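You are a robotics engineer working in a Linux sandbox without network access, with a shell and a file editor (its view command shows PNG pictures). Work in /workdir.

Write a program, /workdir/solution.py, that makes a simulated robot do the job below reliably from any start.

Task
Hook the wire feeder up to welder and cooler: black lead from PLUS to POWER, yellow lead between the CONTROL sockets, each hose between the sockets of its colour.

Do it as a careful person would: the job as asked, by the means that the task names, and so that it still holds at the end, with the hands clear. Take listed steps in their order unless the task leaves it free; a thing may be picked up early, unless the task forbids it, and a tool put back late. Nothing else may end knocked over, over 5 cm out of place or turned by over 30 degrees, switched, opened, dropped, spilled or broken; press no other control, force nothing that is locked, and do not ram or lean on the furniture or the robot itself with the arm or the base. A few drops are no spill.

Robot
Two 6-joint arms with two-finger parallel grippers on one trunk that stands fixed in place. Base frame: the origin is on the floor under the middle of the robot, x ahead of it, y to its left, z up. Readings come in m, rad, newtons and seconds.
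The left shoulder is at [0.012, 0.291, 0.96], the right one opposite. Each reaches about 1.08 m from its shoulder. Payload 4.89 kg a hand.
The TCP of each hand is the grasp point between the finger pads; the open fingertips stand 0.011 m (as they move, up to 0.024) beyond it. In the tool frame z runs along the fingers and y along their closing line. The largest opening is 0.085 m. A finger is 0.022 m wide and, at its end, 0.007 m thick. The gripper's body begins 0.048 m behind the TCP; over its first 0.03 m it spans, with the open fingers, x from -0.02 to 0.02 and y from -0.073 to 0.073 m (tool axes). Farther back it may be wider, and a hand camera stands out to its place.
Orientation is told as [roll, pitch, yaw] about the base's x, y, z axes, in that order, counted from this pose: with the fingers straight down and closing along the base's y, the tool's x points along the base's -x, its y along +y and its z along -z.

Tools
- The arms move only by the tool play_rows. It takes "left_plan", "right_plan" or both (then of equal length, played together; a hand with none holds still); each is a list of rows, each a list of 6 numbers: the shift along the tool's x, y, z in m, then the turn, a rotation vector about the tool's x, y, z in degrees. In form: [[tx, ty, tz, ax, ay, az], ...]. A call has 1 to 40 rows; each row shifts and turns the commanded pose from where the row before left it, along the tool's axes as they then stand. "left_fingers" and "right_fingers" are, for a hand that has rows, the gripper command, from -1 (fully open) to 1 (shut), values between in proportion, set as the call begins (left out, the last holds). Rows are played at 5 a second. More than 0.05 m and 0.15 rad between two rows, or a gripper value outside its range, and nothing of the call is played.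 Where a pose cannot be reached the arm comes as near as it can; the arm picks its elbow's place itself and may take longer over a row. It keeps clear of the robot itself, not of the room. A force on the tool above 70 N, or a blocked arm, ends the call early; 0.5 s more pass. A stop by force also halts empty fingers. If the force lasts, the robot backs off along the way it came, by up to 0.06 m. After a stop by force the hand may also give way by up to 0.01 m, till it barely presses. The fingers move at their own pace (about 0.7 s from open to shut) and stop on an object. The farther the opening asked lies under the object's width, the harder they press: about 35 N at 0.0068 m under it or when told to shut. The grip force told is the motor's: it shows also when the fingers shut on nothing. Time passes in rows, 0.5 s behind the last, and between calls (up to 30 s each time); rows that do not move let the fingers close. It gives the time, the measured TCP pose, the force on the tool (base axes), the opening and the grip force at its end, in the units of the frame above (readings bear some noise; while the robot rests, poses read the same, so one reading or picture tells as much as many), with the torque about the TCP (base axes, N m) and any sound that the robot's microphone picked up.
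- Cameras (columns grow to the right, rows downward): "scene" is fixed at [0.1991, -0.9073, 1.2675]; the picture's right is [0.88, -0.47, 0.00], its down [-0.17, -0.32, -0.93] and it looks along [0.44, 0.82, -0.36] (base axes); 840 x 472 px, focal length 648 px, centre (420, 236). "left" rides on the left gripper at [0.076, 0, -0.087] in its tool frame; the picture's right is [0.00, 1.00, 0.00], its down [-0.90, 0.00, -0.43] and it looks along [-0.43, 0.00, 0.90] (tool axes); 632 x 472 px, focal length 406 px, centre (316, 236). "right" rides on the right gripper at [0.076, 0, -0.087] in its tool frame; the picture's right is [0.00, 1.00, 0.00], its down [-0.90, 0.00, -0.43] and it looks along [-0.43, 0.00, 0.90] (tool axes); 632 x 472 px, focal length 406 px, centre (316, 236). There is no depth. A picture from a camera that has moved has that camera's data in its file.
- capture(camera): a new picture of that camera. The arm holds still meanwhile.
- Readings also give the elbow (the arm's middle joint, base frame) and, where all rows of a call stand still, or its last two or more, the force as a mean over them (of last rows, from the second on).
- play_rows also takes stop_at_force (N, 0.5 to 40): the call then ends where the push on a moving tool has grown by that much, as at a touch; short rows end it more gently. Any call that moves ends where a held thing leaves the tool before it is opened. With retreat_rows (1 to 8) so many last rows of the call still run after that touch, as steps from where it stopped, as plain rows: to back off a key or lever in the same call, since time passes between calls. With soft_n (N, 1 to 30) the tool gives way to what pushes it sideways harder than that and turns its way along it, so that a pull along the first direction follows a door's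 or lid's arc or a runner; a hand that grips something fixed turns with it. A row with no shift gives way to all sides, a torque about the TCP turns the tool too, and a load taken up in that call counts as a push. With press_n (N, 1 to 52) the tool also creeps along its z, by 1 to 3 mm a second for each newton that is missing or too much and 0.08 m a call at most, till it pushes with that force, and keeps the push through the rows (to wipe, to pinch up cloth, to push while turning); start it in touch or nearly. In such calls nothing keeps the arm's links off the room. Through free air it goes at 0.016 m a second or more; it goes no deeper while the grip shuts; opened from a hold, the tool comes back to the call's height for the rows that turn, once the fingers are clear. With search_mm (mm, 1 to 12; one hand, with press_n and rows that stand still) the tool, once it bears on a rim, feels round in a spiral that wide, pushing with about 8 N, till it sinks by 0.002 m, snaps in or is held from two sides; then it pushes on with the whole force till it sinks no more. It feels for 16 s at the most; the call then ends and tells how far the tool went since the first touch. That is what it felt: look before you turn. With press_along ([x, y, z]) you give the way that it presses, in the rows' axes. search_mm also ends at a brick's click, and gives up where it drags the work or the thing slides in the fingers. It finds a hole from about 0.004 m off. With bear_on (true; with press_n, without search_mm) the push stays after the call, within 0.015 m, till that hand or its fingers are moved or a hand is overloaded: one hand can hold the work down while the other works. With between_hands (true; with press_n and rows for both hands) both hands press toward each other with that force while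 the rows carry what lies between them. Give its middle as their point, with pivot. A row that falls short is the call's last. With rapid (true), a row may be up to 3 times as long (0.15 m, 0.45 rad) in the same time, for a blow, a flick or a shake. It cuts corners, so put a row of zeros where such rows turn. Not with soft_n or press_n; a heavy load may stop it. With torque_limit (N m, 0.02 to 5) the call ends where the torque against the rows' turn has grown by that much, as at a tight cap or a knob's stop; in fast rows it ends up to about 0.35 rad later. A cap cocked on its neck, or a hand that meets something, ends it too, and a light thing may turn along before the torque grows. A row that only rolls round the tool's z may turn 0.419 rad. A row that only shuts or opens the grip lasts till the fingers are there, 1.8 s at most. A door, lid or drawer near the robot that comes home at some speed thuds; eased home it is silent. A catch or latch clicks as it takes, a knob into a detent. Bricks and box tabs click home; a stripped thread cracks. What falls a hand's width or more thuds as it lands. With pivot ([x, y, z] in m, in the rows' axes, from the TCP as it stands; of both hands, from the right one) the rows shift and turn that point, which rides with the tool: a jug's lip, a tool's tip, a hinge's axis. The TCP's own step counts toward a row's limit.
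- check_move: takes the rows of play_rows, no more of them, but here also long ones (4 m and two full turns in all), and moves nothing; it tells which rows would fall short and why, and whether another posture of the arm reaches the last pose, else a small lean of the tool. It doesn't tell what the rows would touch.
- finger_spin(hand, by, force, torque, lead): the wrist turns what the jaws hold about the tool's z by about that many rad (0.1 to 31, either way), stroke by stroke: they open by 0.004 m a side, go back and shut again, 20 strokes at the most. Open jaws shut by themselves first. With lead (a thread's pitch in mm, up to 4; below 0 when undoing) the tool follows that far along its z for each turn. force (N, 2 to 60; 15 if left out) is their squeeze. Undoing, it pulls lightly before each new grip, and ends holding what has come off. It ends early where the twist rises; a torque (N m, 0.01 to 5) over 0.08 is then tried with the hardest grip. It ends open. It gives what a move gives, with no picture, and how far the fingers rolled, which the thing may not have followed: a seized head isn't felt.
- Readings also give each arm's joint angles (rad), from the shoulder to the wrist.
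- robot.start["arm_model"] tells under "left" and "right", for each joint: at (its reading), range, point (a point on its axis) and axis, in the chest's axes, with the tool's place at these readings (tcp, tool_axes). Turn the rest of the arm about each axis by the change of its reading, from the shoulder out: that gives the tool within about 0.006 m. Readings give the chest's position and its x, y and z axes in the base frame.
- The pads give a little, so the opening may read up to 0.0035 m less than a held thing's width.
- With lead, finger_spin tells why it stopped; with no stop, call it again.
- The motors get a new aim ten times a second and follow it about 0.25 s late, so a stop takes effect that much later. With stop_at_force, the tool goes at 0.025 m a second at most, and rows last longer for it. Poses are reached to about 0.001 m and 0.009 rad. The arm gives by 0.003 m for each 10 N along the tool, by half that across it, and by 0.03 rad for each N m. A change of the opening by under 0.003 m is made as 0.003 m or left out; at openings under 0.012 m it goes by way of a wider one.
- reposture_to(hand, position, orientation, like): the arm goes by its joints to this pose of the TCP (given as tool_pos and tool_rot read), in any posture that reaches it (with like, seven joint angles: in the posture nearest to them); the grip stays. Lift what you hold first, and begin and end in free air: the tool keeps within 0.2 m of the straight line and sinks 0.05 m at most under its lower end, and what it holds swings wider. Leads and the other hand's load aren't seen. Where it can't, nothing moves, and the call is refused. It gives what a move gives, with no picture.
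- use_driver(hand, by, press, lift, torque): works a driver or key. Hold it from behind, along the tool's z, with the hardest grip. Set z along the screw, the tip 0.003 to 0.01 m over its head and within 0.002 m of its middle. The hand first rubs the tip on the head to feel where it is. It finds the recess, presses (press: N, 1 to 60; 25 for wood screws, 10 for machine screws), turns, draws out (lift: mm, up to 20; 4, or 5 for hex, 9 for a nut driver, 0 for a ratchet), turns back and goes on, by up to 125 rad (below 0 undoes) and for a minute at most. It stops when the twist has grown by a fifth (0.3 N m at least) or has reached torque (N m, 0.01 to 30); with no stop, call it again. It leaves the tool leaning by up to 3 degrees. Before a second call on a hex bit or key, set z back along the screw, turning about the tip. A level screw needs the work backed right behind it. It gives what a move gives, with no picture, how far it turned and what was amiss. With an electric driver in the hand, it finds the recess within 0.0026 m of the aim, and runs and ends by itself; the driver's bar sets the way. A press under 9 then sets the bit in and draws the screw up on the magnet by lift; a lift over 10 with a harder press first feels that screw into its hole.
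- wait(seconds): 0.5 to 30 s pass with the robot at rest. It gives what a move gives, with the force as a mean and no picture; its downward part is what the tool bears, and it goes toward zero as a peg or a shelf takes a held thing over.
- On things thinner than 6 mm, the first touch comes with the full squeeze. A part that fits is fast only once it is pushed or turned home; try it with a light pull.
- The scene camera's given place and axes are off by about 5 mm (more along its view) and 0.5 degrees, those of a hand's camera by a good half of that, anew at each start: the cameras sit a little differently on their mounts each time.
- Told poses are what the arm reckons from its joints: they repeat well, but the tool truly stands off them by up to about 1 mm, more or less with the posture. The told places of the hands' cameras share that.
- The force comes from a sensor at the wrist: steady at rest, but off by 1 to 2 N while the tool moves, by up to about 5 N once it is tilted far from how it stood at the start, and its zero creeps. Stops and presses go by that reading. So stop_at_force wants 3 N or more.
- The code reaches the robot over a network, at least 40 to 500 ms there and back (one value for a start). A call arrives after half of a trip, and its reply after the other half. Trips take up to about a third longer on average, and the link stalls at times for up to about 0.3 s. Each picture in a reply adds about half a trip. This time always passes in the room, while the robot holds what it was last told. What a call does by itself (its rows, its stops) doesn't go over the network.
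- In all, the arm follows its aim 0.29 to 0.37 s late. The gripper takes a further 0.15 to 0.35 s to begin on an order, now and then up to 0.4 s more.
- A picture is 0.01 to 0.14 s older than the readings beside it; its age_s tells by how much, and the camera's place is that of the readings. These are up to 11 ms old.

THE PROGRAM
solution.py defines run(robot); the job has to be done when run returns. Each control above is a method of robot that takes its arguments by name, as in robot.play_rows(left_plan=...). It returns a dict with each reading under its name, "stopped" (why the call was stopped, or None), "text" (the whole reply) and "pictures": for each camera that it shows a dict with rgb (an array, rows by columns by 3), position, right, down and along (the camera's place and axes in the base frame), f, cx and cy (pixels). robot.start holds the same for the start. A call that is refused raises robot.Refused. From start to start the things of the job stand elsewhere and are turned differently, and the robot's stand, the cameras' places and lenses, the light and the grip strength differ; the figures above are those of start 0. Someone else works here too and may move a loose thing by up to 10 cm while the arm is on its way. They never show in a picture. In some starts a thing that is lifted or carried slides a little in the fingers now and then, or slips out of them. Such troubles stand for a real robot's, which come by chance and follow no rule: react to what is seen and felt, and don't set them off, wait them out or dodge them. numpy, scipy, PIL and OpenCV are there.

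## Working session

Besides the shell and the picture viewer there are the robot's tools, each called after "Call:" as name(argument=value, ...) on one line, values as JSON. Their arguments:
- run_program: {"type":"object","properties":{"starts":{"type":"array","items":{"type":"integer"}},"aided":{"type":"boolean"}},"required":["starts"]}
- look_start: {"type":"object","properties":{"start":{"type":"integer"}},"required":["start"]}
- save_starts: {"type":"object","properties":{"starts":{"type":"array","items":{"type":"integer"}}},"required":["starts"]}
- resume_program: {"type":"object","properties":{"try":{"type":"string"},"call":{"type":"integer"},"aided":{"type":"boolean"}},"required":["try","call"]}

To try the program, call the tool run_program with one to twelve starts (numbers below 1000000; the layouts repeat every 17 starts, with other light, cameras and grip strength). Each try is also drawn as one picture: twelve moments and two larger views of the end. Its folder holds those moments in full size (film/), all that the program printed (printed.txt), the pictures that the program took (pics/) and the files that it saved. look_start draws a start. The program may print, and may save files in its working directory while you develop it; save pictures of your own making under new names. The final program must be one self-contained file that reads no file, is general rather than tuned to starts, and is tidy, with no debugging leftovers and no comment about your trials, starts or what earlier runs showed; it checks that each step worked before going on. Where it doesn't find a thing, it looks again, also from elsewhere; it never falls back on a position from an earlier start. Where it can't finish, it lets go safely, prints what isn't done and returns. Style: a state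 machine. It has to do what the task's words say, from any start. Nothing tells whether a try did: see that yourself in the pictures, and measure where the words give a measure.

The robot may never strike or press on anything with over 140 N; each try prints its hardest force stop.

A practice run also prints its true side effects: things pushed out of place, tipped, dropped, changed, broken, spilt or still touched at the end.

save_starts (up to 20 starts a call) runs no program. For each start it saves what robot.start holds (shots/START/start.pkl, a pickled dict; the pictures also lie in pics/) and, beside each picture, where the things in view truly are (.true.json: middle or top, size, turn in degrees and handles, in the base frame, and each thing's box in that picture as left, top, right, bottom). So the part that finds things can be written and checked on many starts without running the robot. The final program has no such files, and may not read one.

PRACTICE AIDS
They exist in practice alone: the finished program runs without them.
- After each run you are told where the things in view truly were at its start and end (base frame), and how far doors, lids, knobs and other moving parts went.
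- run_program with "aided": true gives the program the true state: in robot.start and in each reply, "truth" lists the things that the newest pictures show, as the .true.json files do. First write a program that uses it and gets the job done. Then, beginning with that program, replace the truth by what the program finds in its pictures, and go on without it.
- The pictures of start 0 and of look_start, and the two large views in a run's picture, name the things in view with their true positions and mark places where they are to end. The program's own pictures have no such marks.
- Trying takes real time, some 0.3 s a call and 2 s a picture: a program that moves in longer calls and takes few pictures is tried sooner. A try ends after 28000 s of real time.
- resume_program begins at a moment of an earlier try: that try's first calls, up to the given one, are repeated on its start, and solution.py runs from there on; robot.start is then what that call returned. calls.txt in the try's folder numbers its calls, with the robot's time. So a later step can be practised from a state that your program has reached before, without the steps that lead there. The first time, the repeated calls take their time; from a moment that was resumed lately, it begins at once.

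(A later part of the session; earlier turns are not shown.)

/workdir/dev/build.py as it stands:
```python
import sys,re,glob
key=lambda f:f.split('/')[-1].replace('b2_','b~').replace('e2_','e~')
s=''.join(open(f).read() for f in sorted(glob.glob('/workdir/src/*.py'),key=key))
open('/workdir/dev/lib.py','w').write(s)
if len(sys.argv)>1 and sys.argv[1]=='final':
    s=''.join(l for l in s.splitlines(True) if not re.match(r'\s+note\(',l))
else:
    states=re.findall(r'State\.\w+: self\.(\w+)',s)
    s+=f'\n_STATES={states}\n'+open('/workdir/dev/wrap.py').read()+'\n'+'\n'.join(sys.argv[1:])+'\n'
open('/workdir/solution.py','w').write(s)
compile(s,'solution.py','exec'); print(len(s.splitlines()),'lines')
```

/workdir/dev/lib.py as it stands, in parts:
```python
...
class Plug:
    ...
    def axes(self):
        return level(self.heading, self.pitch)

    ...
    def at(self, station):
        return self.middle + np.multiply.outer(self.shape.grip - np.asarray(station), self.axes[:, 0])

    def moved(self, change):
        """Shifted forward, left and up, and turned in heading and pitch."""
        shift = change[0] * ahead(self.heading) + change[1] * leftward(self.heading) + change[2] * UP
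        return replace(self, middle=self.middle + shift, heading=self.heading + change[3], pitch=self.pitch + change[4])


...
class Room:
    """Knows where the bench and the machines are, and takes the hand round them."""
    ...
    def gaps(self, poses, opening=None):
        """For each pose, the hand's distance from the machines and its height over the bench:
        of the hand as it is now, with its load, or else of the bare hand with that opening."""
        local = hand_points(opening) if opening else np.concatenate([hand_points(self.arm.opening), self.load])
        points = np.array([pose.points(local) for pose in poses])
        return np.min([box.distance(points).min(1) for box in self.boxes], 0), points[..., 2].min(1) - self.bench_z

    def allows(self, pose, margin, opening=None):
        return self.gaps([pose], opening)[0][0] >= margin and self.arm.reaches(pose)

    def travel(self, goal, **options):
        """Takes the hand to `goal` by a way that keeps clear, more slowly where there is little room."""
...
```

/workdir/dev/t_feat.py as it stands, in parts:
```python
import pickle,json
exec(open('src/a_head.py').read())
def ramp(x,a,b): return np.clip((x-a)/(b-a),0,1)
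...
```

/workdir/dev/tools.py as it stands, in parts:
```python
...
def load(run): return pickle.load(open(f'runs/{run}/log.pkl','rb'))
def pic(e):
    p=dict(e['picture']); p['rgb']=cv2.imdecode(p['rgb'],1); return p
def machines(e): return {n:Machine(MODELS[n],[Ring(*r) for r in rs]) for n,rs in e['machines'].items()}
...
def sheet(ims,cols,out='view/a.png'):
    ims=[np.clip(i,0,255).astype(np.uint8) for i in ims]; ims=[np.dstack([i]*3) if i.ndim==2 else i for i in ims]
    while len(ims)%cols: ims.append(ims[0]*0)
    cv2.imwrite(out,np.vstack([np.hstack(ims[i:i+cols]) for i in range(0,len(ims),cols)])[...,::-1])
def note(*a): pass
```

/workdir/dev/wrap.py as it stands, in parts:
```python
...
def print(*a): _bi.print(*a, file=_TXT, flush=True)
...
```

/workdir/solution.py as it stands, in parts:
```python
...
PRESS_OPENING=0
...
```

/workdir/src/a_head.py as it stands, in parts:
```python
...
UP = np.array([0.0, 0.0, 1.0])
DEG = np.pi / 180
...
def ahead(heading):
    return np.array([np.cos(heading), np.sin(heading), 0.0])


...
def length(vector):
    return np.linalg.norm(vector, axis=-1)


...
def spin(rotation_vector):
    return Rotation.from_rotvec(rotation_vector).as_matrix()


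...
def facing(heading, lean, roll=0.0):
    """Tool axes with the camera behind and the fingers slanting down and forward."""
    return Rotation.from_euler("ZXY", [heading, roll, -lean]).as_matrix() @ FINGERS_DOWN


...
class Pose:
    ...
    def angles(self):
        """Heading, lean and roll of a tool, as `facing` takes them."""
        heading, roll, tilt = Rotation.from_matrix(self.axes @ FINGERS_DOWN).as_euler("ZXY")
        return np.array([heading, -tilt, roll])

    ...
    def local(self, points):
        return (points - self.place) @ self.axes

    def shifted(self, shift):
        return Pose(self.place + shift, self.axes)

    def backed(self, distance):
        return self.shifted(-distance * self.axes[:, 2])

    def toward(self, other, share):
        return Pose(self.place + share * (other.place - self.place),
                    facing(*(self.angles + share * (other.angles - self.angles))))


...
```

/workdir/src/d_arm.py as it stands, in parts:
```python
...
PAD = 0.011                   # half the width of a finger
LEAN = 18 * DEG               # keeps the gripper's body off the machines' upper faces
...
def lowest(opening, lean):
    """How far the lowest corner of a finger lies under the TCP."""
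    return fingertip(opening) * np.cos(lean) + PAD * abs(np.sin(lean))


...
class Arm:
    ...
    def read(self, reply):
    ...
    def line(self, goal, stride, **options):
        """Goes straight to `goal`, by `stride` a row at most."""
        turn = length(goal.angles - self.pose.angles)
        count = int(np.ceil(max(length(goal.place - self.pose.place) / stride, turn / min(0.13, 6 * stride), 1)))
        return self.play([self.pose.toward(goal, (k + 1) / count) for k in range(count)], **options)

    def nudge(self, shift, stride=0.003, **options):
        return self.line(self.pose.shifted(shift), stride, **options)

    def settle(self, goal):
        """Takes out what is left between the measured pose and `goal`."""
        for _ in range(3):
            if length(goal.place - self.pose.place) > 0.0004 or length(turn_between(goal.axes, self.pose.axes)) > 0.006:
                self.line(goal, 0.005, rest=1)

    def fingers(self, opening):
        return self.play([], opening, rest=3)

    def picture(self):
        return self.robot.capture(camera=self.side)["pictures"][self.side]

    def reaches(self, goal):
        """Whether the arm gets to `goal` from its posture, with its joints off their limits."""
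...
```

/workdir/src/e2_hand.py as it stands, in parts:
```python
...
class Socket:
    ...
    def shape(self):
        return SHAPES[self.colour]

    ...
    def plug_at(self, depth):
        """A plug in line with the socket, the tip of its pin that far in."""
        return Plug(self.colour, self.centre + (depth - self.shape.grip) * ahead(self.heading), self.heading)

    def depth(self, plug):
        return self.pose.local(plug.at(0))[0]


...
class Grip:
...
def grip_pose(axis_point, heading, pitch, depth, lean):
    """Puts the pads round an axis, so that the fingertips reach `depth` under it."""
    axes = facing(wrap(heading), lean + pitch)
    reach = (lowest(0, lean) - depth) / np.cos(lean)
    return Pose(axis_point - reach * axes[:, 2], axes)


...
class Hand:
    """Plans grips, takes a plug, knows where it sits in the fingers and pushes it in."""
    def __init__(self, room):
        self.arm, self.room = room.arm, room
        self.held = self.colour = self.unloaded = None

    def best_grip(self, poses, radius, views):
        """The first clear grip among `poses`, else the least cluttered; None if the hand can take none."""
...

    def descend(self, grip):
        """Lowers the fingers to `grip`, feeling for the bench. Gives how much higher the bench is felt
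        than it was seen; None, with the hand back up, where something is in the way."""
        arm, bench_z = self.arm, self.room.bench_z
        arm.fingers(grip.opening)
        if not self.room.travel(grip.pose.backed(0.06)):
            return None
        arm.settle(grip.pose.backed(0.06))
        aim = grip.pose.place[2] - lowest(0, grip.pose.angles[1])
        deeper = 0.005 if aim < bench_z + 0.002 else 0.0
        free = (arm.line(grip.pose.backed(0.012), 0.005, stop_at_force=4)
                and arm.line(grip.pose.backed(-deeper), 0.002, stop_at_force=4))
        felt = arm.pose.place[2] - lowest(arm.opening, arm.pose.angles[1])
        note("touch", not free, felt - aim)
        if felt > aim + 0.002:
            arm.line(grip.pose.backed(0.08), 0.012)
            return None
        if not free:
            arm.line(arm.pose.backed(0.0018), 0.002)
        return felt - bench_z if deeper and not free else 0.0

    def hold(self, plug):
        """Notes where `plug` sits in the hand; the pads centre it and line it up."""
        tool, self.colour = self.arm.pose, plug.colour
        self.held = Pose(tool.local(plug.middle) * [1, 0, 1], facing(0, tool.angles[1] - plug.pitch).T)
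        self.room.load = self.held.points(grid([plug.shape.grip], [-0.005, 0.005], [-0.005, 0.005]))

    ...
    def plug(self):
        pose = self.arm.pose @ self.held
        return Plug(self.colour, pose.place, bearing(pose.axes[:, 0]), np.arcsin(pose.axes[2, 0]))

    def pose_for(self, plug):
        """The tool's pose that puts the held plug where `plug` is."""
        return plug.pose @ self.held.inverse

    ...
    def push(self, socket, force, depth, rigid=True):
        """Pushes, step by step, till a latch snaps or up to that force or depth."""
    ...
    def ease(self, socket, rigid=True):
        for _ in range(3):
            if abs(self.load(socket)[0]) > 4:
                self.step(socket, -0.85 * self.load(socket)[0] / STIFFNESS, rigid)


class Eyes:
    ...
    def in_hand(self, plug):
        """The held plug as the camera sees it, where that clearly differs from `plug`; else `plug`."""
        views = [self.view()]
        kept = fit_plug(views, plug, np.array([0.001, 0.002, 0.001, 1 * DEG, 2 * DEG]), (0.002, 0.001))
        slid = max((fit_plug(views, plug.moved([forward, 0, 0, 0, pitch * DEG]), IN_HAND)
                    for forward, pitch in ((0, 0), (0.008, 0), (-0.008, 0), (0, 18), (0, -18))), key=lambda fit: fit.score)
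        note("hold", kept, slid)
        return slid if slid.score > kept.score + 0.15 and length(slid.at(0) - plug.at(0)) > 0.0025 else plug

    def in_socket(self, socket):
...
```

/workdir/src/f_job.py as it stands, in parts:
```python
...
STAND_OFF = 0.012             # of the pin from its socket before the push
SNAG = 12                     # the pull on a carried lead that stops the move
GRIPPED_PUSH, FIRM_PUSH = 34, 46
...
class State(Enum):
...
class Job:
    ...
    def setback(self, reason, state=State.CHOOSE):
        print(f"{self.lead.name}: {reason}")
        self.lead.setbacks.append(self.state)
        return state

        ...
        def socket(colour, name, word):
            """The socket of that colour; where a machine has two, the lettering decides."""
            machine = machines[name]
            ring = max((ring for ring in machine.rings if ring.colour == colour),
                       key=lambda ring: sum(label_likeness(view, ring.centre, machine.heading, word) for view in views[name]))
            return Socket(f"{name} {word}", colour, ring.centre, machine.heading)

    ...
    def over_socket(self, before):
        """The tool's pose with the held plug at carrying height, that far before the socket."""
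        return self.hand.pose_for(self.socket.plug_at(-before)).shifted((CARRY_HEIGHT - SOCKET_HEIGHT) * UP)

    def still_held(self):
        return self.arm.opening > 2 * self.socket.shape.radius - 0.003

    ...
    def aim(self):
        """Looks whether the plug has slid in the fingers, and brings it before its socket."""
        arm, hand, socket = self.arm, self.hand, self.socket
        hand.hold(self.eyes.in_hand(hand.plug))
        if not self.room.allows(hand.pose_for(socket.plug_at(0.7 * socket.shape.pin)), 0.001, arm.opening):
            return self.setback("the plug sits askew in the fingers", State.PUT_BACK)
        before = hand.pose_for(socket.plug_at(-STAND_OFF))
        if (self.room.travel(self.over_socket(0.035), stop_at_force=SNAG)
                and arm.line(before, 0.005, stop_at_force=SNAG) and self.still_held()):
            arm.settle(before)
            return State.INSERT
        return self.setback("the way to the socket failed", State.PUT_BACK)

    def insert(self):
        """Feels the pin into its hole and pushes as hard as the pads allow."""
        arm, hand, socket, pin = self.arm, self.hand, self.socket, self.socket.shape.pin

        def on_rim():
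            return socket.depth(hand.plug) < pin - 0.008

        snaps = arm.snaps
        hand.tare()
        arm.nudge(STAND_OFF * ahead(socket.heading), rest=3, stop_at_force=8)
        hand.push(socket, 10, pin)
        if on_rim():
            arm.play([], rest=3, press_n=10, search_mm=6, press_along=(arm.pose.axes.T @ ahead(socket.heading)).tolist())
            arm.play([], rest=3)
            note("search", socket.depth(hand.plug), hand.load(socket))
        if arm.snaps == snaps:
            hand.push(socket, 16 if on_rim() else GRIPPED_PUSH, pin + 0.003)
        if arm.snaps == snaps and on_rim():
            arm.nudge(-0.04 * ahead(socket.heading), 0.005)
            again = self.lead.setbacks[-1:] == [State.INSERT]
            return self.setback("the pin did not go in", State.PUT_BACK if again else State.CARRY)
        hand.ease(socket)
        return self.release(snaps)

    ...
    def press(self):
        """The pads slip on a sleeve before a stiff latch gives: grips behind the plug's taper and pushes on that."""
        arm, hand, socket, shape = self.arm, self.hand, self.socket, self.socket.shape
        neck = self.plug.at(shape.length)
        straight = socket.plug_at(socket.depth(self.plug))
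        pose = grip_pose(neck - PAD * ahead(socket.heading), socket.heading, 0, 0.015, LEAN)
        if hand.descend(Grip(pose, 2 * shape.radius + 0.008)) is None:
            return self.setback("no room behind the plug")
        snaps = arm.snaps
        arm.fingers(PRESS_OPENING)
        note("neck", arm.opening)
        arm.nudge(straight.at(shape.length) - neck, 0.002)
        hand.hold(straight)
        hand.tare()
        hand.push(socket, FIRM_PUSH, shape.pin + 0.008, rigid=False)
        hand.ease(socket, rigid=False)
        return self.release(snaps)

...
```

```bash
cd /workdir && ls -l --time-style=full-iso runs/009_start*/{solution.py,log.txt,film.png} | awk '{print $7,$9}' | cut -c1-8,19-; tail -3 runs/009_start5/calls.txt; grep -c capture runs/009_start5/calls.txt
```

```text
00:00:00 runs/009_start3/film.png
22:45:17 runs/009_start3/log.txt
22:18:47 runs/009_start3/solution.py
00:00:00 runs/009_start4/film.png
22:40:49 runs/009_start4/log.txt
22:18:47 runs/009_start4/solution.py
00:00:00 runs/009_start5/film.png
22:36:43 runs/009_start5/log.txt
22:18:46 runs/009_start5/solution.py
00:00:00 runs/009_start6/film.png
22:45:42 runs/009_start6/log.txt
22:18:46 runs/009_start6/solution.py
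520 946.0 s play_rows
521 946.1 s capture
522 948.6 s play_rows
78
```

```bash
cd /workdir && python3 - <<'E'
def sub(p,*pairs):
    s=open(p).read()
    for a,b in zip(pairs[::2],pairs[1::2]):
        assert s.count(a)==1,(p,a,s.count(a))
        s=s.replace(a,b)
    open(p,'w').write(s)
open('dev/ed.py','w').write('''def sub(p,*pairs):
    p='/workdir/'+p; s=open(p).read()
    for a,b in zip(pairs[::2],pairs[1::2]):
        assert s.count(a)==1,(p,a,s.count(a))
        s=s.replace(a,b)
    open(p,'w').write(s)
''')
sub('src/a_head.py','''    def toward(self, other, share):''','''    def rolled(self, line, angle):
        """Turned about the forward axis of the pose `line`."""
        return line @ Pose(np.zeros(3), spin([angle, 0, 0])) @ line.inverse @ self

    def toward(self, other, share):''')
sub('src/e2_hand.py','''        self.held = self.colour = self.unloaded = None
''','''        self.held = self.colour = self.unloaded = None
        self.midline = 0.0    # where the camera sees the middle between the pads, along the tool's y
''',
'''    def descend(self, grip):
''','''    def best_roll(self, way, socket):
        """The poses of `way`, rolled about a socket's axis as far as it takes to clear the machine next to it."""
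        def clearance(poses):
            return np.minimum(self.room.gaps(poses, 2 * socket.shape.radius + 0.012)[0], 0.006).round(3).sum()

        ways = ([pose.rolled(socket.pose, roll * DEG) for pose in way] for roll in (0, 8, -8, 16, -16, 24, -24))
        return max(ways, key=lambda poses: (self.arm.reaches(poses[-1]), clearance(poses)))

    def descend(self, grip):
''',
'''        arm, bench_z = self.arm, self.room.bench_z
        arm.fingers(grip.opening)
        if not self.room.travel(grip.pose.backed(0.06)):
            return None
        arm.settle(grip.pose.backed(0.06))
        aim = grip.pose.place[2] - lowest(0, grip.pose.angles[1])
        deeper = 0.005 if aim < bench_z + 0.002 else 0.0
        free = (arm.line(grip.pose.backed(0.012), 0.005, stop_at_force=4)
                and arm.line(grip.pose.backed(-deeper), 0.002, stop_at_force=4))
''','''        arm, bench_z = self.arm, self.room.bench_z
        goal = grip.pose.shifted(-self.midline * grip.pose.axes[:, 1])
        arm.fingers(grip.opening)
        if not self.room.travel(goal.backed(0.06)):
            return None
        arm.settle(goal.backed(0.06))
        aim = goal.place[2] - lowest(0, goal.angles[1])
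        deeper = 0.005 if aim < bench_z + 0.002 else 0.0
        free = (arm.line(goal.backed(0.012), 0.005, stop_at_force=4)
                and arm.line(goal.backed(-deeper), 0.002, stop_at_force=4))
''',
'arm.line(grip.pose.backed(0.08), 0.012)','arm.line(goal.backed(0.08), 0.012)',
'''        self.held = Pose(tool.local(plug.middle) * [1, 0, 1], facing(0, tool.angles[1] - plug.pitch).T)
''','''        x, _, z = tool.local(plug.middle)
        self.held = Pose(np.array([x, self.midline, z]), facing(0, tool.angles[1] - plug.pitch).T)
''',
'''        """The held plug as the camera sees it, where that clearly differs from `plug`; else `plug`."""
''','''        """The held plug as the camera sees it. Unless it has clearly slid, only its side is taken from the picture."""
''',
'''        return slid if slid.score > kept.score + 0.15 and length(slid.at(0) - plug.at(0)) > 0.0025 else plug
''','''        if slid.score > kept.score + 0.2 and length(slid.at(0) - plug.at(0)) > 0.0025:
            return slid
        return plug.moved([0, plug.pose.local(kept.middle)[1] * (kept.score > 0.4), 0, 0, 0])
''')
sub('src/f_job.py','''        hand.hold(self.eyes.in_hand(hand.plug))
        if not self.room.allows(hand.pose_for(socket.plug_at(0.7 * socket.shape.pin)), 0.001, arm.opening):
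            return self.setback("the plug sits askew in the fingers", State.PUT_BACK)
        before = hand.pose_for(socket.plug_at(-STAND_OFF))
        if (self.room.travel(self.over_socket(0.035), stop_at_force=SNAG)
                and arm.line(before, 0.005, stop_at_force=SNAG) and self.still_held()):
''','''        seen = self.eyes.in_hand(hand.plug)
        hand.midline = np.clip(arm.pose.local(seen.middle)[1], -0.003, 0.003)
        hand.hold(seen)
        depths = (-STAND_OFF, 0, 0.7 * socket.shape.pin, socket.shape.pin)
        way = [self.over_socket(0.035)] + [hand.pose_for(socket.plug_at(depth)) for depth in depths]
        above, before, _, at_latch, _ = hand.best_roll(way, socket)
        note("roll", before.angles / DEG, hand.midline, self.room.gaps([above, before, at_latch], arm.opening)[0] * 1000)
        if not self.room.allows(at_latch, 0.001, arm.opening):
            return self.setback("the plug sits askew in the fingers", State.PUT_BACK)
        if self.room.travel(above, stop_at_force=SNAG) and arm.line(before, 0.005, stop_at_force=SNAG) and self.still_held():
''',
'''
        def on_rim():
            return socket.depth(hand.plug) < pin - 0.008

        snaps = arm.snaps
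''','''        snaps, again = arm.snaps, self.lead.setbacks[-1:] == [State.INSERT]

        def short_by(distance):
            return arm.snaps == snaps and socket.depth(hand.plug) < pin - distance

''',
'''        if on_rim():
            arm.play''','''        if short_by(0.0085):
            arm.play''',
'''        if arm.snaps == snaps:
            hand.push(socket, 16 if on_rim() else GRIPPED_PUSH, pin + 0.003)
        if arm.snaps == snaps and on_rim():
            arm.nudge(-0.04 * ahead(socket.heading), 0.005)
            again = self.lead.setbacks[-1:] == [State.INSERT]
            return''','''        if short_by(0.0065):
            hand.push(socket, GRIPPED_PUSH if again else 20, pin - 0.006)
        if short_by(0.0065):
            arm.nudge(-0.04 * ahead(socket.heading), 0.005)
            return''',
'''        hand.ease(socket)
''','''        if arm.snaps == snaps:
            hand.push(socket, GRIPPED_PUSH, pin + 0.003)
        hand.ease(socket)
''',
'''        straight = socket.plug_at(socket.depth(self.plug))
        pose = grip_pose(neck - PAD * ahead(socket.heading), socket.heading, 0, 0.015, LEAN)
        if hand.descend(Grip(pose, 2 * shape.radius + 0.008)) is None:
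            return self.setback("no room behind the plug")
        snaps = arm.snaps
        arm.fingers(PRESS_OPENING)
        note("neck", arm.opening)
        arm.nudge(straight.at(shape.length) - neck, 0.002)
        hand.hold(straight)
''','''        straight = socket.plug_at(socket.depth(self.plug))
        pose = grip_pose(neck - PAD * ahead(socket.heading), socket.heading, 0, 0.015, LEAN)
        pose, _ = hand.best_roll([pose, pose.shifted(0.008 * ahead(socket.heading))], socket)
        if hand.descend(Grip(pose, 2 * shape.radius + 0.008)) is None:
            return self.setback("no room behind the plug")
        snaps = arm.snaps
        arm.fingers(0)
        note("neck", arm.opening)
        arm.nudge(straight.at(shape.length) - neck, 0.002)
        lift = (0, 0.0015, -0.0015)[self.lead.setbacks.count(State.PRESS) % 3]
        hand.hold(straight.moved([0, 0, -lift, 0, 0]))
''')
E
python3 dev/build.py && python3 - <<'E'
exec(open('/workdir/dev/tools.py').read())
L=load('009_start6'); e=[e for e in L if e['n']==161][0]
class A: opening=0.019; reaches=lambda s,p:True
room=Room(A(),machines(e)); h=Hand(room); h.held=Pose(*e['held'])
for q in e['plugged']:
    s=Socket(*q[:4]); way=[h.pose_for(s.plug_at(-0.035)).shifted(0.035*UP)]+[h.pose_for(s.plug_at(d)) for d in(-0.012,0,0.007,0.01)]
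    w=h.best_roll(way,s); print(s.name,np.round(w[1].angles/DEG),np.round(room.gaps(way,0.031)[0]*1e3),np.round(room.gaps(w,0.031)[0]*1e3), np.round(s.pose.local((w[1]@h.held).place)*1e3,1))
E
```

```text
1540 lines
feeder POWER [45. 18.  0.] [60. 37. 25. 18. 15.] [60. 37. 25. 18. 15.] [-48.   0.   0.]
welder PLUS [60. 18.  0.] [59. 36. 24. 17. 14.] [59. 36. 24. 17. 14.] [-48.   0.   0.]
welder CONTROL [ 60.  18. -16.] [25. -1. -2. -3. -5.] [34. 16. 13. 12.  9.] [-42.  -0.   0.]
feeder CONTROL [45. 18.  0.] [53. 30. 18. 11.  8.] [53. 30. 18. 11.  8.] [-42.   0.   0.]
feeder OUT [45. 18.  0.] [56. 33. 21. 14. 11.] [56. 33. 21. 14. 11.] [-44.   0.   0.]
cooler RETURN [49. 18.  0.] [56. 33. 21. 14. 11.] [56. 33. 21. 14. 11.] [-44.   0.   0.]
feeder IN [45. 18.  0.] [55. 32. 20. 13. 10.] [55. 32. 20. 13. 10.] [-44.  -0.   0.]
cooler SUPPLY [49. 18.  0.] [56. 33. 21. 14. 11.] [56. 33. 21. 14. 11.] [-44.   0.   0.]
```

Call:
run_program(starts=[6,7,8,9,10,11,12,13,14,15,16], aided=true)

```text
start 6: the program ran to its end; ended at 935 s after 471 calls; force stops 0; side effects: none; picture: runs/010_start6/film.png
truly, at the start (base frame, m): black lead middle [0.428, -0.076, 0.746]; black plug middle [0.491, 0.035, 0.75], turned -58.0 degrees; black plug middle [0.555, -0.066, 0.75], turned -58.0 degrees; yellow lead middle [0.6, -0.15, 0.744]; yellow plug middle [0.648, -0.033, 0.749], turned -51.0 degrees; yellow plug middle [0.724, -0.126, 0.749], turned -51.0 degrees; blue hose middle [0.696, -0.306, 0.745]; blue plug middle [0.756, -0.193, 0.748], turned -56.0 degrees; blue plug middle [0.823, -0.293, 0.748], turned -56.0 degrees; red hose middle [0.881, -0.402, 0.745]; red plug middle [0.908, -0.277, 0.748], turned -40.0 degrees; red plug middle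 [1.0, -0.354, 0.748], turned -40.0 degrees; welder middle [0.707, 0.191, 0.891], turned -30.0 degrees
truly, at the end (base frame, m): black lead middle [0.604, -0.079, 0.772]; black plug middle [0.631, 0.058, 0.785], turned -31.0 degrees; black plug middle [0.723, -0.049, 0.785], turned -45.0 degrees; yellow lead middle [0.652, -0.108, 0.764]; yellow plug middle [0.687, 0.028, 0.785], turned -30.0 degrees; yellow plug middle [0.764, -0.087, 0.786], turned -45.0 degrees; blue hose middle [0.806, -0.258, 0.77]; blue plug middle [0.807, -0.124, 0.786], turned -44.0 degrees; blue plug middle [0.946, -0.228, 0.786], turned -41.0 degrees; red hose middle [0.856, -0.303, 0.773]; red plug middle [0.846, -0.165, 0.786], turned -43.0 degrees; red plug middle [1.005, -0.281, 0.786], turned -43.0 degrees; welder middle [0.707, 0.191, 0.891], turned -30.0 degrees; wire feeder middle [0.891, 0.0, 0.808], turned -45.0 degrees
RESULT [] red:INSERT red:AIM blu:INSERT blu:INSERT blu:CARRY rounds 1 clock 935

start 7: the program ran to its end; ended at 994 s after 483 calls; force stops 0; side effects: none; picture: runs/010_start7/film.png
truly, at the start (base frame, m): black lead middle [0.488, -0.034, 0.746]; black plug middle [0.467, 0.092, 0.75], turned -19.0 degrees; black plug middle [0.581, 0.053, 0.75], turned -19.0 degrees; yellow lead middle [0.616, -0.258, 0.744]; yellow plug middle [0.648, -0.136, 0.749], turned -43.0 degrees; yellow plug middle [0.735, -0.219, 0.749], turned -43.0 degrees; blue hose middle [0.666, -0.255, 0.747]; blue plug middle [0.708, -0.134, 0.748], turned -46.0 degrees; blue plug middle [0.789, -0.222, 0.748], turned -47.0 degrees; red hose middle [0.66, -0.379, 0.75]; red plug middle [0.677, -0.254, 0.75], turned -39.0 degrees; red plug middle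 [0.778, -0.326, 0.748], turned -37.0 degrees; welder middle [0.69, 0.206, 0.891], turned -45.0 degrees
truly, at the end (base frame, m): black lead middle [0.556, -0.04, 0.769]; black plug middle [0.583, 0.096, 0.785], turned -44.0 degrees; black plug middle [0.687, -0.024, 0.785], turned -47.0 degrees; yellow lead middle [0.6, -0.081, 0.772]; yellow plug middle [0.63, 0.052, 0.785], turned -43.0 degrees; yellow plug middle [0.728, -0.065, 0.786], turned -42.0 degrees; blue hose middle [0.751, -0.228, 0.77]; blue plug middle [0.77, -0.1, 0.786], turned -46.0 degrees; blue plug middle [0.888, -0.203, 0.786], turned -50.0 degrees; red hose middle [0.798, -0.277, 0.773]; red plug middle [0.81, -0.141, 0.786], turned -44.0 degrees; red plug middle [0.94, -0.263, 0.786], turned -50.0 degrees; welder middle [0.69, 0.206, 0.891], turned -45.0 degrees; wire feeder middle [0.856, 0.023, 0.808], turned -46.0 degrees
RESULT [] yel:FREE red:FREE blu:FREE blu:CARRY blu:CARRY blu:FREE rounds 1 clock 994

start 8: the program ran to its end; ended at 942 s after 490 calls; force stops 0; side effects: none; picture: runs/010_start8/film.png
truly, at the start (base frame, m): black lead middle [0.354, -0.119, 0.745]; black plug middle [0.399, 0.0, 0.75], turned -49.0 degrees; black plug middle [0.478, -0.09, 0.75], turned -49.0 degrees; yellow lead middle [0.573, -0.205, 0.744]; yellow plug middle [0.562, -0.08, 0.749], turned -23.0 degrees; yellow plug middle [0.672, -0.127, 0.749], turned -23.0 degrees; blue hose middle [0.756, -0.344, 0.747]; blue plug middle [0.764, -0.209, 0.748], turned -32.0 degrees; blue plug middle [0.889, -0.306, 0.748], turned -47.0 degrees; red hose middle [0.747, -0.348, 0.747]; red plug middle [0.867, -0.287, 0.748], turned -89.0 degrees; red plug middle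 [0.851, -0.417, 0.748], turned -92.0 degrees; welder middle [0.655, 0.186, 0.891], turned -43.0 degrees; wire feeder middle [0.819, -0.003, 0.808], turned -45.0 degrees
truly, at the end (base frame, m): black lead middle [0.522, -0.065, 0.772]; black plug middle [0.551, 0.073, 0.785], turned -42.0 degrees; black plug middle [0.65, -0.051, 0.785], turned -47.0 degrees; yellow lead middle [0.566, -0.102, 0.767]; yellow plug middle [0.599, 0.031, 0.786], turned -42.0 degrees; yellow plug middle [0.691, -0.09, 0.785], turned -46.0 degrees; blue hose middle [0.719, -0.265, 0.771]; blue plug middle [0.734, -0.127, 0.786], turned -45.0 degrees; blue plug middle [0.857, -0.251, 0.786], turned -45.0 degrees; red hose middle [0.765, -0.309, 0.774]; red plug middle [0.773, -0.167, 0.786], turned -44.0 degrees; red plug middle [0.913, -0.308, 0.786], turned -47.0 degrees; welder middle [0.655, 0.186, 0.891], turned -43.0 degrees; wire feeder middle [0.819, -0.003, 0.808], turned -45.0 degrees
RESULT [] bla:INSERT bla:INSERT red:FREE blu:FREE blu:CARRY blu:CARRY rounds 1 clock 942

start 9: the program ran to its end; ended at 781 s after 423 calls; force stops 0; side effects: none; picture: runs/010_start9/film.png
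truly, at the start (base frame, m): black lead middle [0.536, -0.044, 0.747]; black plug middle [0.59, 0.071, 0.75], turned -53.0 degrees; black plug middle [0.663, -0.024, 0.75], turned -53.0 degrees; yellow lead middle [0.597, -0.114, 0.745]; yellow plug middle [0.606, 0.011, 0.749], turned -33.0 degrees; yellow plug middle [0.707, -0.053, 0.75], turned -32.0 degrees; blue hose middle [0.697, -0.168, 0.747]; blue plug middle [0.778, -0.072, 0.748], turned -69.0 degrees; blue plug middle [0.826, -0.186, 0.748], turned -71.0 degrees; red hose middle [0.796, -0.304, 0.745]; red plug middle [0.897, -0.226, 0.748], turned -80.0 degrees; red plug middle [0.917, -0.344, 0.748], turned -80.0 degrees; welder middle [0.736, 0.261, 0.891], turned -42.0 degrees
truly, at the end (base frame, m): black lead middle [0.597, 0.01, 0.773]; black plug middle [0.633, 0.148, 0.786], turned -42.0 degrees; black plug middle [0.723, 0.022, 0.786], turned -47.0 degrees; yellow lead middle [0.644, -0.028, 0.762]; yellow plug middle [0.681, 0.106, 0.785], turned -42.0 degrees; yellow plug middle [0.764, -0.017, 0.785], turned -44.0 degrees; blue hose middle [0.787, -0.195, 0.771]; blue plug middle [0.807, -0.054, 0.785], turned -45.0 degrees; blue plug middle [0.92, -0.185, 0.786], turned -43.0 degrees; red hose middle [0.838, -0.239, 0.77]; red plug middle [0.847, -0.093, 0.786], turned -44.0 degrees; red plug middle [0.98, -0.239, 0.786], turned -43.0 degrees; welder middle [0.736, 0.261, 0.891], turned -42.0 degrees; wire feeder middle [0.891, 0.071, 0.808], turned -45.0 degrees
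RESULT [] red:INSERT blu:GRIP blu:GRIP blu:FREE rounds 1 clock 781

start 10: the program ran to its end; ended at 1586 s after 808 calls; force stops 0; side effects: none; picture: runs/010_start10/film.png
truly, at the start (base frame, m): black lead middle [0.326, -0.005, 0.746]; black plug middle [0.417, 0.084, 0.75], turned -74.0 degrees; black plug middle [0.451, -0.032, 0.75], turned -74.0 degrees; yellow lead middle [0.535, -0.198, 0.746]; yellow plug middle [0.64, -0.119, 0.749], turned -79.0 degrees; yellow plug middle [0.65, -0.251, 0.75], turned -86.0 degrees; blue hose middle [0.64, -0.282, 0.745]; blue plug middle [0.698, -0.166, 0.748], turned -54.0 degrees; blue plug middle [0.765, -0.266, 0.748], turned -53.0 degrees; red hose middle [0.804, -0.42, 0.745]; red plug middle [0.882, -0.319, 0.748], turned -66.0 degrees; red plug middle [0.931, -0.428, 0.748], turned -66.0 degrees; welder middle [0.648, 0.184, 0.891], turned -40.0 degrees
truly, at the end (base frame, m): black lead middle [0.521, -0.074, 0.77]; black plug middle [0.549, 0.067, 0.785], turned -39.0 degrees; black plug middle [0.651, -0.064, 0.785], turned -48.0 degrees; yellow lead middle [0.579, -0.159, 0.758]; yellow plug middle [0.632, -0.072, 0.75], turned -64.0 degrees; yellow plug middle [0.691, -0.104, 0.786], turned -46.0 degrees; blue hose middle [0.729, -0.267, 0.771]; blue plug middle [0.732, -0.142, 0.786], turned -46.0 degrees; blue plug middle [0.871, -0.232, 0.786], turned -48.0 degrees; red hose middle [0.773, -0.315, 0.772]; red plug middle [0.771, -0.183, 0.786], turned -46.0 degrees; red plug middle [0.923, -0.292, 0.786], turned -50.0 degrees; welder middle [0.648, 0.184, 0.891], turned -40.0 degrees; wire feeder middle [0.821, -0.021, 0.808], turned -47.0 degrees
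RESULT ['welder CONTROL'] yel:GRIP yel:GRIP yel:FREE yel:GRIP yel:GRIP yel:FREE yel:GRIP yel:GRIP yel:FREE yel:CARRY yel:CARRY yel:FREE yel:FIND yel:GRIP yel:GRIP yel:FREE yel:FIND yel:GRIP yel:FIND yel:GRIP yel:FIND yel:FIND yel:GRIP yel:FIND yel:GRIP yel:FIND yel:GRIP yel:FIND yel:GRIP yel:FIND rounds 3 clock 1586

start 11: the program ran to its end; ended at 827 s after 425 calls; force stops 0; side effects: none; picture: runs/010_start11/film.png
truly, at the start (base frame, m): black lead middle [0.431, -0.062, 0.746]; black plug middle [0.478, 0.057, 0.75], turned -49.0 degrees; black plug middle [0.556, -0.034, 0.75], turned -49.0 degrees; yellow lead middle [0.626, -0.179, 0.746]; yellow plug middle [0.623, -0.052, 0.75], turned -25.0 degrees; yellow plug middle [0.731, -0.109, 0.749], turned -29.0 degrees; blue hose middle [0.609, -0.18, 0.747]; blue plug middle [0.688, -0.077, 0.748], turned -64.0 degrees; blue plug middle [0.735, -0.189, 0.749], turned -66.0 degrees; red hose middle [0.877, -0.43, 0.745]; red plug middle [0.924, -0.312, 0.748], turned -50.0 degrees; red plug middle [1.002, -0.403, 0.748], turned -50.0 degrees; welder middle [0.712, 0.164, 0.891], turned -48.0 degrees
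truly, at the end (base frame, m): black lead middle [0.579, -0.07, 0.773]; black plug middle [0.598, 0.061, 0.786], turned -47.0 degrees; black plug middle [0.716, -0.049, 0.786], turned -48.0 degrees; yellow lead middle [0.627, -0.114, 0.763]; yellow plug middle [0.642, 0.015, 0.787], turned -48.0 degrees; yellow plug middle [0.757, -0.088, 0.786], turned -46.0 degrees; blue hose middle [0.783, -0.251, 0.772]; blue plug middle [0.799, -0.126, 0.785], turned -46.0 degrees; blue plug middle [0.924, -0.221, 0.786], turned -55.0 degrees; red hose middle [0.824, -0.298, 0.769]; red plug middle [0.838, -0.167, 0.786], turned -46.0 degrees; red plug middle [0.97, -0.286, 0.786], turned -55.0 degrees; welder middle [0.712, 0.164, 0.891], turned -48.0 degrees; wire feeder middle [0.886, -0.004, 0.808], turned -46.0 degrees
RESULT [] bla:INSERT red:INSERT blu:FREE rounds 1 clock 827

start 12: the program ran to its end; ended at 975 s after 530 calls; force stops 0; side effects: none; picture: runs/010_start12/film.png
truly, at the start (base frame, m): black lead middle [0.477, -0.119, 0.746]; black plug middle [0.543, -0.009, 0.75], turned -59.0 degrees; black plug middle [0.605, -0.112, 0.75], turned -59.0 degrees; yellow lead middle [0.68, -0.239, 0.744]; yellow plug middle [0.736, -0.125, 0.749], turned -55.0 degrees; yellow plug middle [0.805, -0.224, 0.749], turned -55.0 degrees; blue hose middle [0.727, -0.29, 0.747]; blue plug middle [0.777, -0.173, 0.748], turned -51.0 degrees; blue plug middle [0.852, -0.266, 0.748], turned -51.0 degrees; red hose middle [0.862, -0.419, 0.745]; red plug middle [0.938, -0.316, 0.748], turned -65.0 degrees; red plug middle [0.989, -0.425, 0.748], turned -65.0 degrees; welder middle [0.721, 0.173, 0.891], turned -41.0 degrees
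truly, at the end (base frame, m): black lead middle [0.596, -0.072, 0.769]; black plug middle [0.62, 0.057, 0.785], turned -41.0 degrees; black plug middle [0.728, -0.046, 0.785], turned -50.0 degrees; yellow lead middle [0.659, -0.115, 0.778]; yellow plug middle [0.67, 0.016, 0.786], turned -38.0 degrees; yellow plug middle [0.766, -0.086, 0.785], turned -50.0 degrees; blue hose middle [0.787, -0.26, 0.769]; blue plug middle [0.807, -0.126, 0.785], turned -50.0 degrees; blue plug middle [0.926, -0.248, 0.786], turned -49.0 degrees; red hose middle [0.834, -0.309, 0.773]; red plug middle [0.844, -0.168, 0.786], turned -47.0 degrees; red plug middle [0.98, -0.307, 0.786], turned -49.0 degrees; welder middle [0.721, 0.173, 0.891], turned -41.0 degrees; wire feeder middle [0.9, -0.008, 0.808], turned -49.0 degrees
RESULT [] red:INSERT red:PRESS blu:FREE blu:FREE blu:CARRY blu:FREE blu:INSERT blu:GRIP blu:INSERT rounds 1 clock 975

start 13: the program ran to its end; ended at 1086 s after 574 calls; force stops 0; side effects: none; picture: runs/010_start13/film.png
truly, at the start (base frame, m): black lead middle [0.456, -0.057, 0.746]; black plug middle [0.466, 0.07, 0.75], turned -33.0 degrees; black plug middle [0.567, 0.005, 0.75], turned -33.0 degrees; yellow lead middle [0.56, -0.16, 0.744]; yellow plug middle [0.621, -0.05, 0.749], turned -57.0 degrees; yellow plug middle [0.686, -0.151, 0.749], turned -57.0 degrees; blue hose middle [0.705, -0.316, 0.745]; blue plug middle [0.735, -0.191, 0.748], turned -41.0 degrees; blue plug middle [0.824, -0.272, 0.748], turned -41.0 degrees; red hose middle [0.743, -0.352, 0.747]; red plug middle [0.794, -0.234, 0.748], turned -50.0 degrees; red plug middle [0.863, -0.325, 0.748], turned -47.0 degrees; welder middle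 [0.704, 0.197, 0.891], turned -30.0 degrees
truly, at the end (base frame, m): black lead middle [0.598, -0.078, 0.772]; black plug middle [0.625, 0.064, 0.785], turned -32.0 degrees; black plug middle [0.718, -0.056, 0.785], turned -43.0 degrees; yellow lead middle [0.647, -0.106, 0.765]; yellow plug middle [0.682, 0.034, 0.785], turned -32.0 degrees; yellow plug middle [0.76, -0.093, 0.785], turned -43.0 degrees; blue hose middle [0.78, -0.265, 0.771]; blue plug middle [0.805, -0.127, 0.786], turned -42.0 degrees; blue plug middle [0.91, -0.249, 0.786], turned -44.0 degrees; red hose middle [0.828, -0.31, 0.774]; red plug middle [0.846, -0.165, 0.786], turned -41.0 degrees; red plug middle [0.966, -0.305, 0.786], turned -46.0 degrees; welder middle [0.704, 0.197, 0.891], turned -30.0 degrees; wire feeder middle [0.884, 0.0, 0.808], turned -43.0 degrees
RESULT [] bla:INSERT bla:INSERT bla:INSERT yel:FREE yel:FREE red:INSERT blu:INSERT rounds 1 clock 1086

start 14: the program ran to its end; ended at 910 s after 435 calls; force stops 0; side effects: none; picture: runs/010_start14/film.png
truly, at the start (base frame, m): black lead middle [0.437, -0.048, 0.746]; black plug middle [0.474, 0.074, 0.75], turned -45.0 degrees; black plug middle [0.559, -0.01, 0.75], turned -45.0 degrees; yellow lead middle [0.594, -0.134, 0.744]; yellow plug middle [0.629, -0.013, 0.749], turned -44.0 degrees; yellow plug middle [0.715, -0.096, 0.749], turned -44.0 degrees; blue hose middle [0.705, -0.278, 0.745]; blue plug middle [0.759, -0.163, 0.748], turned -53.0 degrees; blue plug middle [0.831, -0.259, 0.748], turned -53.0 degrees; red hose middle [0.928, -0.483, 0.745]; red plug middle [0.882, -0.364, 0.748], turned -7.0 degrees; red plug middle [1.001, -0.378, 0.748], turned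 -6.0 degrees; welder middle [0.711, 0.17, 0.891], turned -43.0 degrees
truly, at the end (base frame, m): black lead middle [0.586, -0.078, 0.772]; black plug middle [0.606, 0.058, 0.785], turned -42.0 degrees; black plug middle [0.72, -0.057, 0.785], turned -47.0 degrees; yellow lead middle [0.631, -0.112, 0.762]; yellow plug middle [0.654, 0.016, 0.786], turned -43.0 degrees; yellow plug middle [0.76, -0.096, 0.786], turned -47.0 degrees; blue hose middle [0.791, -0.263, 0.771]; blue plug middle [0.802, -0.134, 0.786], turned -46.0 degrees; blue plug middle [0.933, -0.238, 0.786], turned -49.0 degrees; red hose middle [0.837, -0.312, 0.773]; red plug middle [0.841, -0.175, 0.786], turned -45.0 degrees; red plug middle [0.986, -0.298, 0.786], turned -50.0 degrees; welder middle [0.711, 0.17, 0.891], turned -43.0 degrees; wire feeder middle [0.889, -0.012, 0.808], turned -46.0 degrees
RESULT [] yel:GRIP yel:GRIP yel:FREE blu:INSERT rounds 1 clock 910

start 15: the program ran to its end; ended at 1084 s after 522 calls; force stops 0; side effects: none; picture: runs/010_start15/film.png
truly, at the start (base frame, m): black lead middle [0.447, 0.076, 0.746]; black plug middle [0.533, 0.17, 0.75], turned -71.0 degrees; black plug middle [0.573, 0.056, 0.75], turned -71.0 degrees; yellow lead middle [0.613, -0.072, 0.744]; yellow plug middle [0.674, 0.038, 0.749], turned -57.0 degrees; yellow plug middle [0.739, -0.063, 0.749], turned -57.0 degrees; blue hose middle [0.715, -0.214, 0.745]; blue plug middle [0.806, -0.124, 0.748], turned -73.0 degrees; blue plug middle [0.84, -0.239, 0.748], turned -73.0 degrees; red hose middle [0.852, -0.358, 0.745]; red plug middle [0.932, -0.259, 0.748], turned -67.0 degrees; red plug middle [0.979, -0.369, 0.748], turned -67.0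 degrees
truly, at the end (base frame, m): black lead middle [0.618, -0.021, 0.771]; black plug middle [0.665, 0.115, 0.785], turned -45.0 degrees; black plug middle [0.741, -0.017, 0.785], turned -48.0 degrees; yellow lead middle [0.665, -0.061, 0.763]; yellow plug middle [0.711, 0.071, 0.785], turned -46.0 degrees; yellow plug middle [0.781, -0.057, 0.785], turned -47.0 degrees; blue hose middle [0.826, -0.215, 0.771]; blue plug middle [0.823, -0.095, 0.786], turned -46.0 degrees; blue plug middle [0.972, -0.174, 0.786], turned -50.0 degrees; red hose middle [0.871, -0.265, 0.772]; red plug middle [0.861, -0.137, 0.786], turned -45.0 degrees; red plug middle [1.024, -0.235, 0.786], turned -51.0 degrees; welder middle [0.774, 0.224, 0.891], turned -45.0 degrees; wire feeder middle [0.91, 0.026, 0.808], turned -47.0 degrees
RESULT [] yel:INSERT yel:GRIP yel:GRIP yel:FREE yel:FREE yel:GRIP yel:FREE yel:FREE red:INSERT rounds 1 clock 1084

start 16: the program ran to its end; ended at 982 s after 465 calls; force stops 0; side effects: none; picture: runs/010_start16/film.png
truly, at the start (base frame, m): black lead middle [0.421, -0.019, 0.746]; black plug middle [0.394, 0.105, 0.75], turned -16.0 degrees; black plug middle [0.509, 0.073, 0.75], turned -15.0 degrees; yellow lead middle [0.507, -0.197, 0.744]; yellow plug middle [0.538, -0.075, 0.749], turned -42.0 degrees; yellow plug middle [0.627, -0.156, 0.749], turned -42.0 degrees; blue hose middle [0.62, -0.278, 0.747]; blue plug middle [0.679, -0.167, 0.748], turned -56.0 degrees; blue plug middle [0.745, -0.257, 0.748], turned -54.0 degrees; red hose middle [0.692, -0.353, 0.745]; red plug middle [0.72, -0.229, 0.748], turned -41.0 degrees; red plug middle [0.811, -0.307, 0.748], turned -41.0 degrees; welder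 middle [0.668, 0.188, 0.891], turned -46.0 degrees
truly, at the end (base frame, m): black lead middle [0.54, -0.055, 0.773]; black plug middle [0.558, 0.082, 0.785], turned -44.0 degrees; black plug middle [0.675, -0.036, 0.786], turned -45.0 degrees; yellow lead middle [0.585, -0.094, 0.767]; yellow plug middle [0.603, 0.037, 0.786], turned -46.0 degrees; yellow plug middle [0.718, -0.073, 0.785], turned -44.0 degrees; blue hose middle [0.724, -0.251, 0.773]; blue plug middle [0.762, -0.109, 0.786], turned -43.0 degrees; blue plug middle [0.852, -0.255, 0.786], turned -48.0 degrees; red hose middle [0.771, -0.297, 0.771]; red plug middle [0.803, -0.147, 0.786], turned -42.0 degrees; red plug middle [0.905, -0.315, 0.786], turned -49.0 degrees; welder middle [0.668, 0.188, 0.891], turned -46.0 degrees; wire feeder middle [0.842, 0.018, 0.808], turned -43.0 degrees
RESULT [] yel:INSERT red:INSERT blu:INSERT blu:INSERT rounds 1 clock 982
```

```bash
cd /workdir && cat > dev/brief.sh <<'E'
#!/bin/bash
# brief.sh run from_call to_call width
awk -v a=${2:-0} -v b=${3:-99999} '{ if (match($0,/\[[0-9]+\]/)) n=substr($0,RSTART+1,RLENGTH-2)+0; if (n>=a && n<=b) print }' /workdir/runs/$1/log.txt | grep -v -E "\] (push|search [a-z]|pair_up|roll|neck)|heard: snap|^\[" | sed -E 's/, /,/g; s/ err .*//; s/^ +//; s/stopped in row [0-9]+ \(right hand\): //' | cut -c1-${4:-120}
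E
dev/brief.sh 010_start10 110 470 100 | grep -v "^yellow"
```

```text
[113] likeness 1.0 yellow sc 0.99 at [-68,25,9] f.CONTROL h -32 p 0
[113] plug_grip grip open 31 lean 18 clutter 0.00
[117] touch True 39.9
[125] likeness 0.99906135 yellow sc 0.60 at [-68,25,9] f.CONTROL h -32 p 0
[125] plug_grip grip open 25 lean 18 clutter 0.02
[131] touch True 28.5
[139] likeness 1.0 yellow sc 0.99 at [-68,25,9] f.CONTROL h -32 p 0
[139] plug_grip grip open 31 lean 18 clutter 0.00
[141] cable grip open 18 lean 22 clutter 0.09 57.2 yellow sc 0.99 at [-83,4,9] f.CONTROL h 2 p 0
[147] touch True 16.8
[155] likeness 1.0 yellow sc 1.00 at [-150,-78,9] f.CONTROL h -39 p -0
[155] plug_grip grip open 31 lean 18 clutter 0.00
[162] touch True -1.0
[164] opening 18.9
[167] hold sc 0.72 d [-0.0,-0.1,-0.5] dp -1.0
[191] likeness 0.99284613 yellow sc 0.71 at [-47,43,9] f.CONTROL h -30 p 0
[191] plug_grip grip open 31 lean 28 clutter 0.00
[197] touch True 34.0
[205] likeness 0.85418344 yellow sc 0.67 at [-47,43,9] f.CONTROL h -29 p 0
[205] plug_grip grip open 31 lean 28 clutter 0.01
[211] touch True 37.1
[219] likeness 1.0 yellow sc 0.67 at [-48,43,9] f.CONTROL h -30 p 0
[219] plug_grip grip open 31 lean 28 clutter 0.00
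[221] cable grip open 18 lean 6 clutter 0.42 117.7 yellow sc 0.67 at [-95,-46,9] w.CONTROL h -5 p 0
[228] touch True 9.8
[238] likeness 0.9404454 yellow sc 0.62 at [-44,51,9] f.CONTROL h -23 p 0
[238] plug_grip grip open 31 lean 18 clutter 0.00
[241] touch True 35.7
[249] likeness 1.0 yellow sc 0.61 at [-44,51,9] f.CONTROL h -23 p -0
[249] plug_grip grip open 31 lean 18 clutter 0.00
[255] touch True 35.1
[265] likeness 1.0 yellow sc 0.56 at [-44,52,9] f.CONTROL h -23 p -0
[265] plug_grip grip open 31 lean 18 clutter 0.00
[267] cable grip open 12 lean 6 clutter 0.04 69.1 yellow sc 0.56 at [-94,-38,9] w.CONTROL h -5 p 0
[273] touch True 14.8
[283] likeness 0.91052806 yellow sc 0.59 at [-44,52,9] f.CONTROL h -23 p 0
[283] plug_grip grip open 31 lean 18 clutter 0.00
[290] touch True -0.9
[292] opening 19.2
[293] stop: the force on the tool changed by as muc heard: None 
[294] stop: the force on the tool changed by as muc heard: None 
[308] likeness 0.99957556 yellow sc 0.50 at [-43,57,9] f.CONTROL h -22 p 0
[308] plug_grip grip open 31 lean 18 clutter 0.00
[315] touch True -1.2
[317] opening 18.4
[318] stop: the force on the tool changed by as muc heard: None 
[319] stop: the force on the tool changed by as muc heard: None 
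[329] likeness 0.90051836 yellow sc 0.60 at [-43,64,9] f.CONTROL h -17 p 0
[329] plug_grip grip open 31 lean 18 clutter 0.08
[331] cable grip open 18 lean 22 clutter 0.31 125.4 yellow sc 0.60 at [-94,-36,9] w.CONTROL h -5 p 0
[335] touch True 7.0
[343] likeness 1.0 red sc 1.00 at [-67,9,8] c.RETURN h -17 p 0
[343] plug_grip grip open 28 lean 18 clutter 0.00
[350] touch True -1.1
[352] opening 16.0
[355] hold sc 0.92 d [-0.2,-0.2,-0.5] dp 0.5
[380] likeness 1.0 red sc 1.00 at [-166,4,8] c.RETURN h -44 p 0
[380] plug_grip grip open 28 lean 18 clutter 0.00
[385] touch True -1.4
[387] opening 15.7
[390] hold sc 0.92 d [-0.4,0.2,-0.6] dp 0.2
[416] likeness 1.0 blue sc 1.00 at [-60,6,8] f.IN h -6 p 0
[416] plug_grip grip open 28 lean 18 clutter 0.00
[423] touch True -1.3
[425] opening 16.0
[428] hold sc 0.95 d [0.1,0.1,-0.1] dp 0.1
[455] likeness 1.0 blue sc 1.00 at [-115,14,8] c.SUPPLY h -19 p 0
[455] plug_grip grip open 28 lean 18 clutter 0.00
[462] touch True -1.4
[464] opening 15.7
[467] hold sc 0.95 d [-0.1,-0.1,-0.3] dp 0.1
```

```bash
cd /workdir && cat > dev/show.py <<'E'
exec(open('dev/tools.py').read())
# show.py run:n run:n ... (the pictures at or just before those calls; top 330 rows)
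ims=[];cache={}
for a in sys.argv[1:]:
    run,n=a.split(':'); L=cache.setdefault(run,load(run)); e=[e for e in L if e['n']<=int(n)][-1]
    im=np.ascontiguousarray(np.clip(255*(pic(e)['rgb'][:400]/255)**0.8,0,255).astype(np.uint8)); cv2.putText(im,f"{run[4:]} {e['n']}",(5,395),0,0.6,(0,255,0),2); ims.append(cv2.resize(im,None,fx=0.7,fy=0.7,interpolation=cv2.INTER_AREA))
sheet(ims,3)
E
python3 dev/show.py 010_start10:109 010_start10:111 010_start10:113 010_start10:187 010_start10:189 010_start10:191 010_start10:279 010_start10:281 010_start10:283
```

```text
(no output)
```

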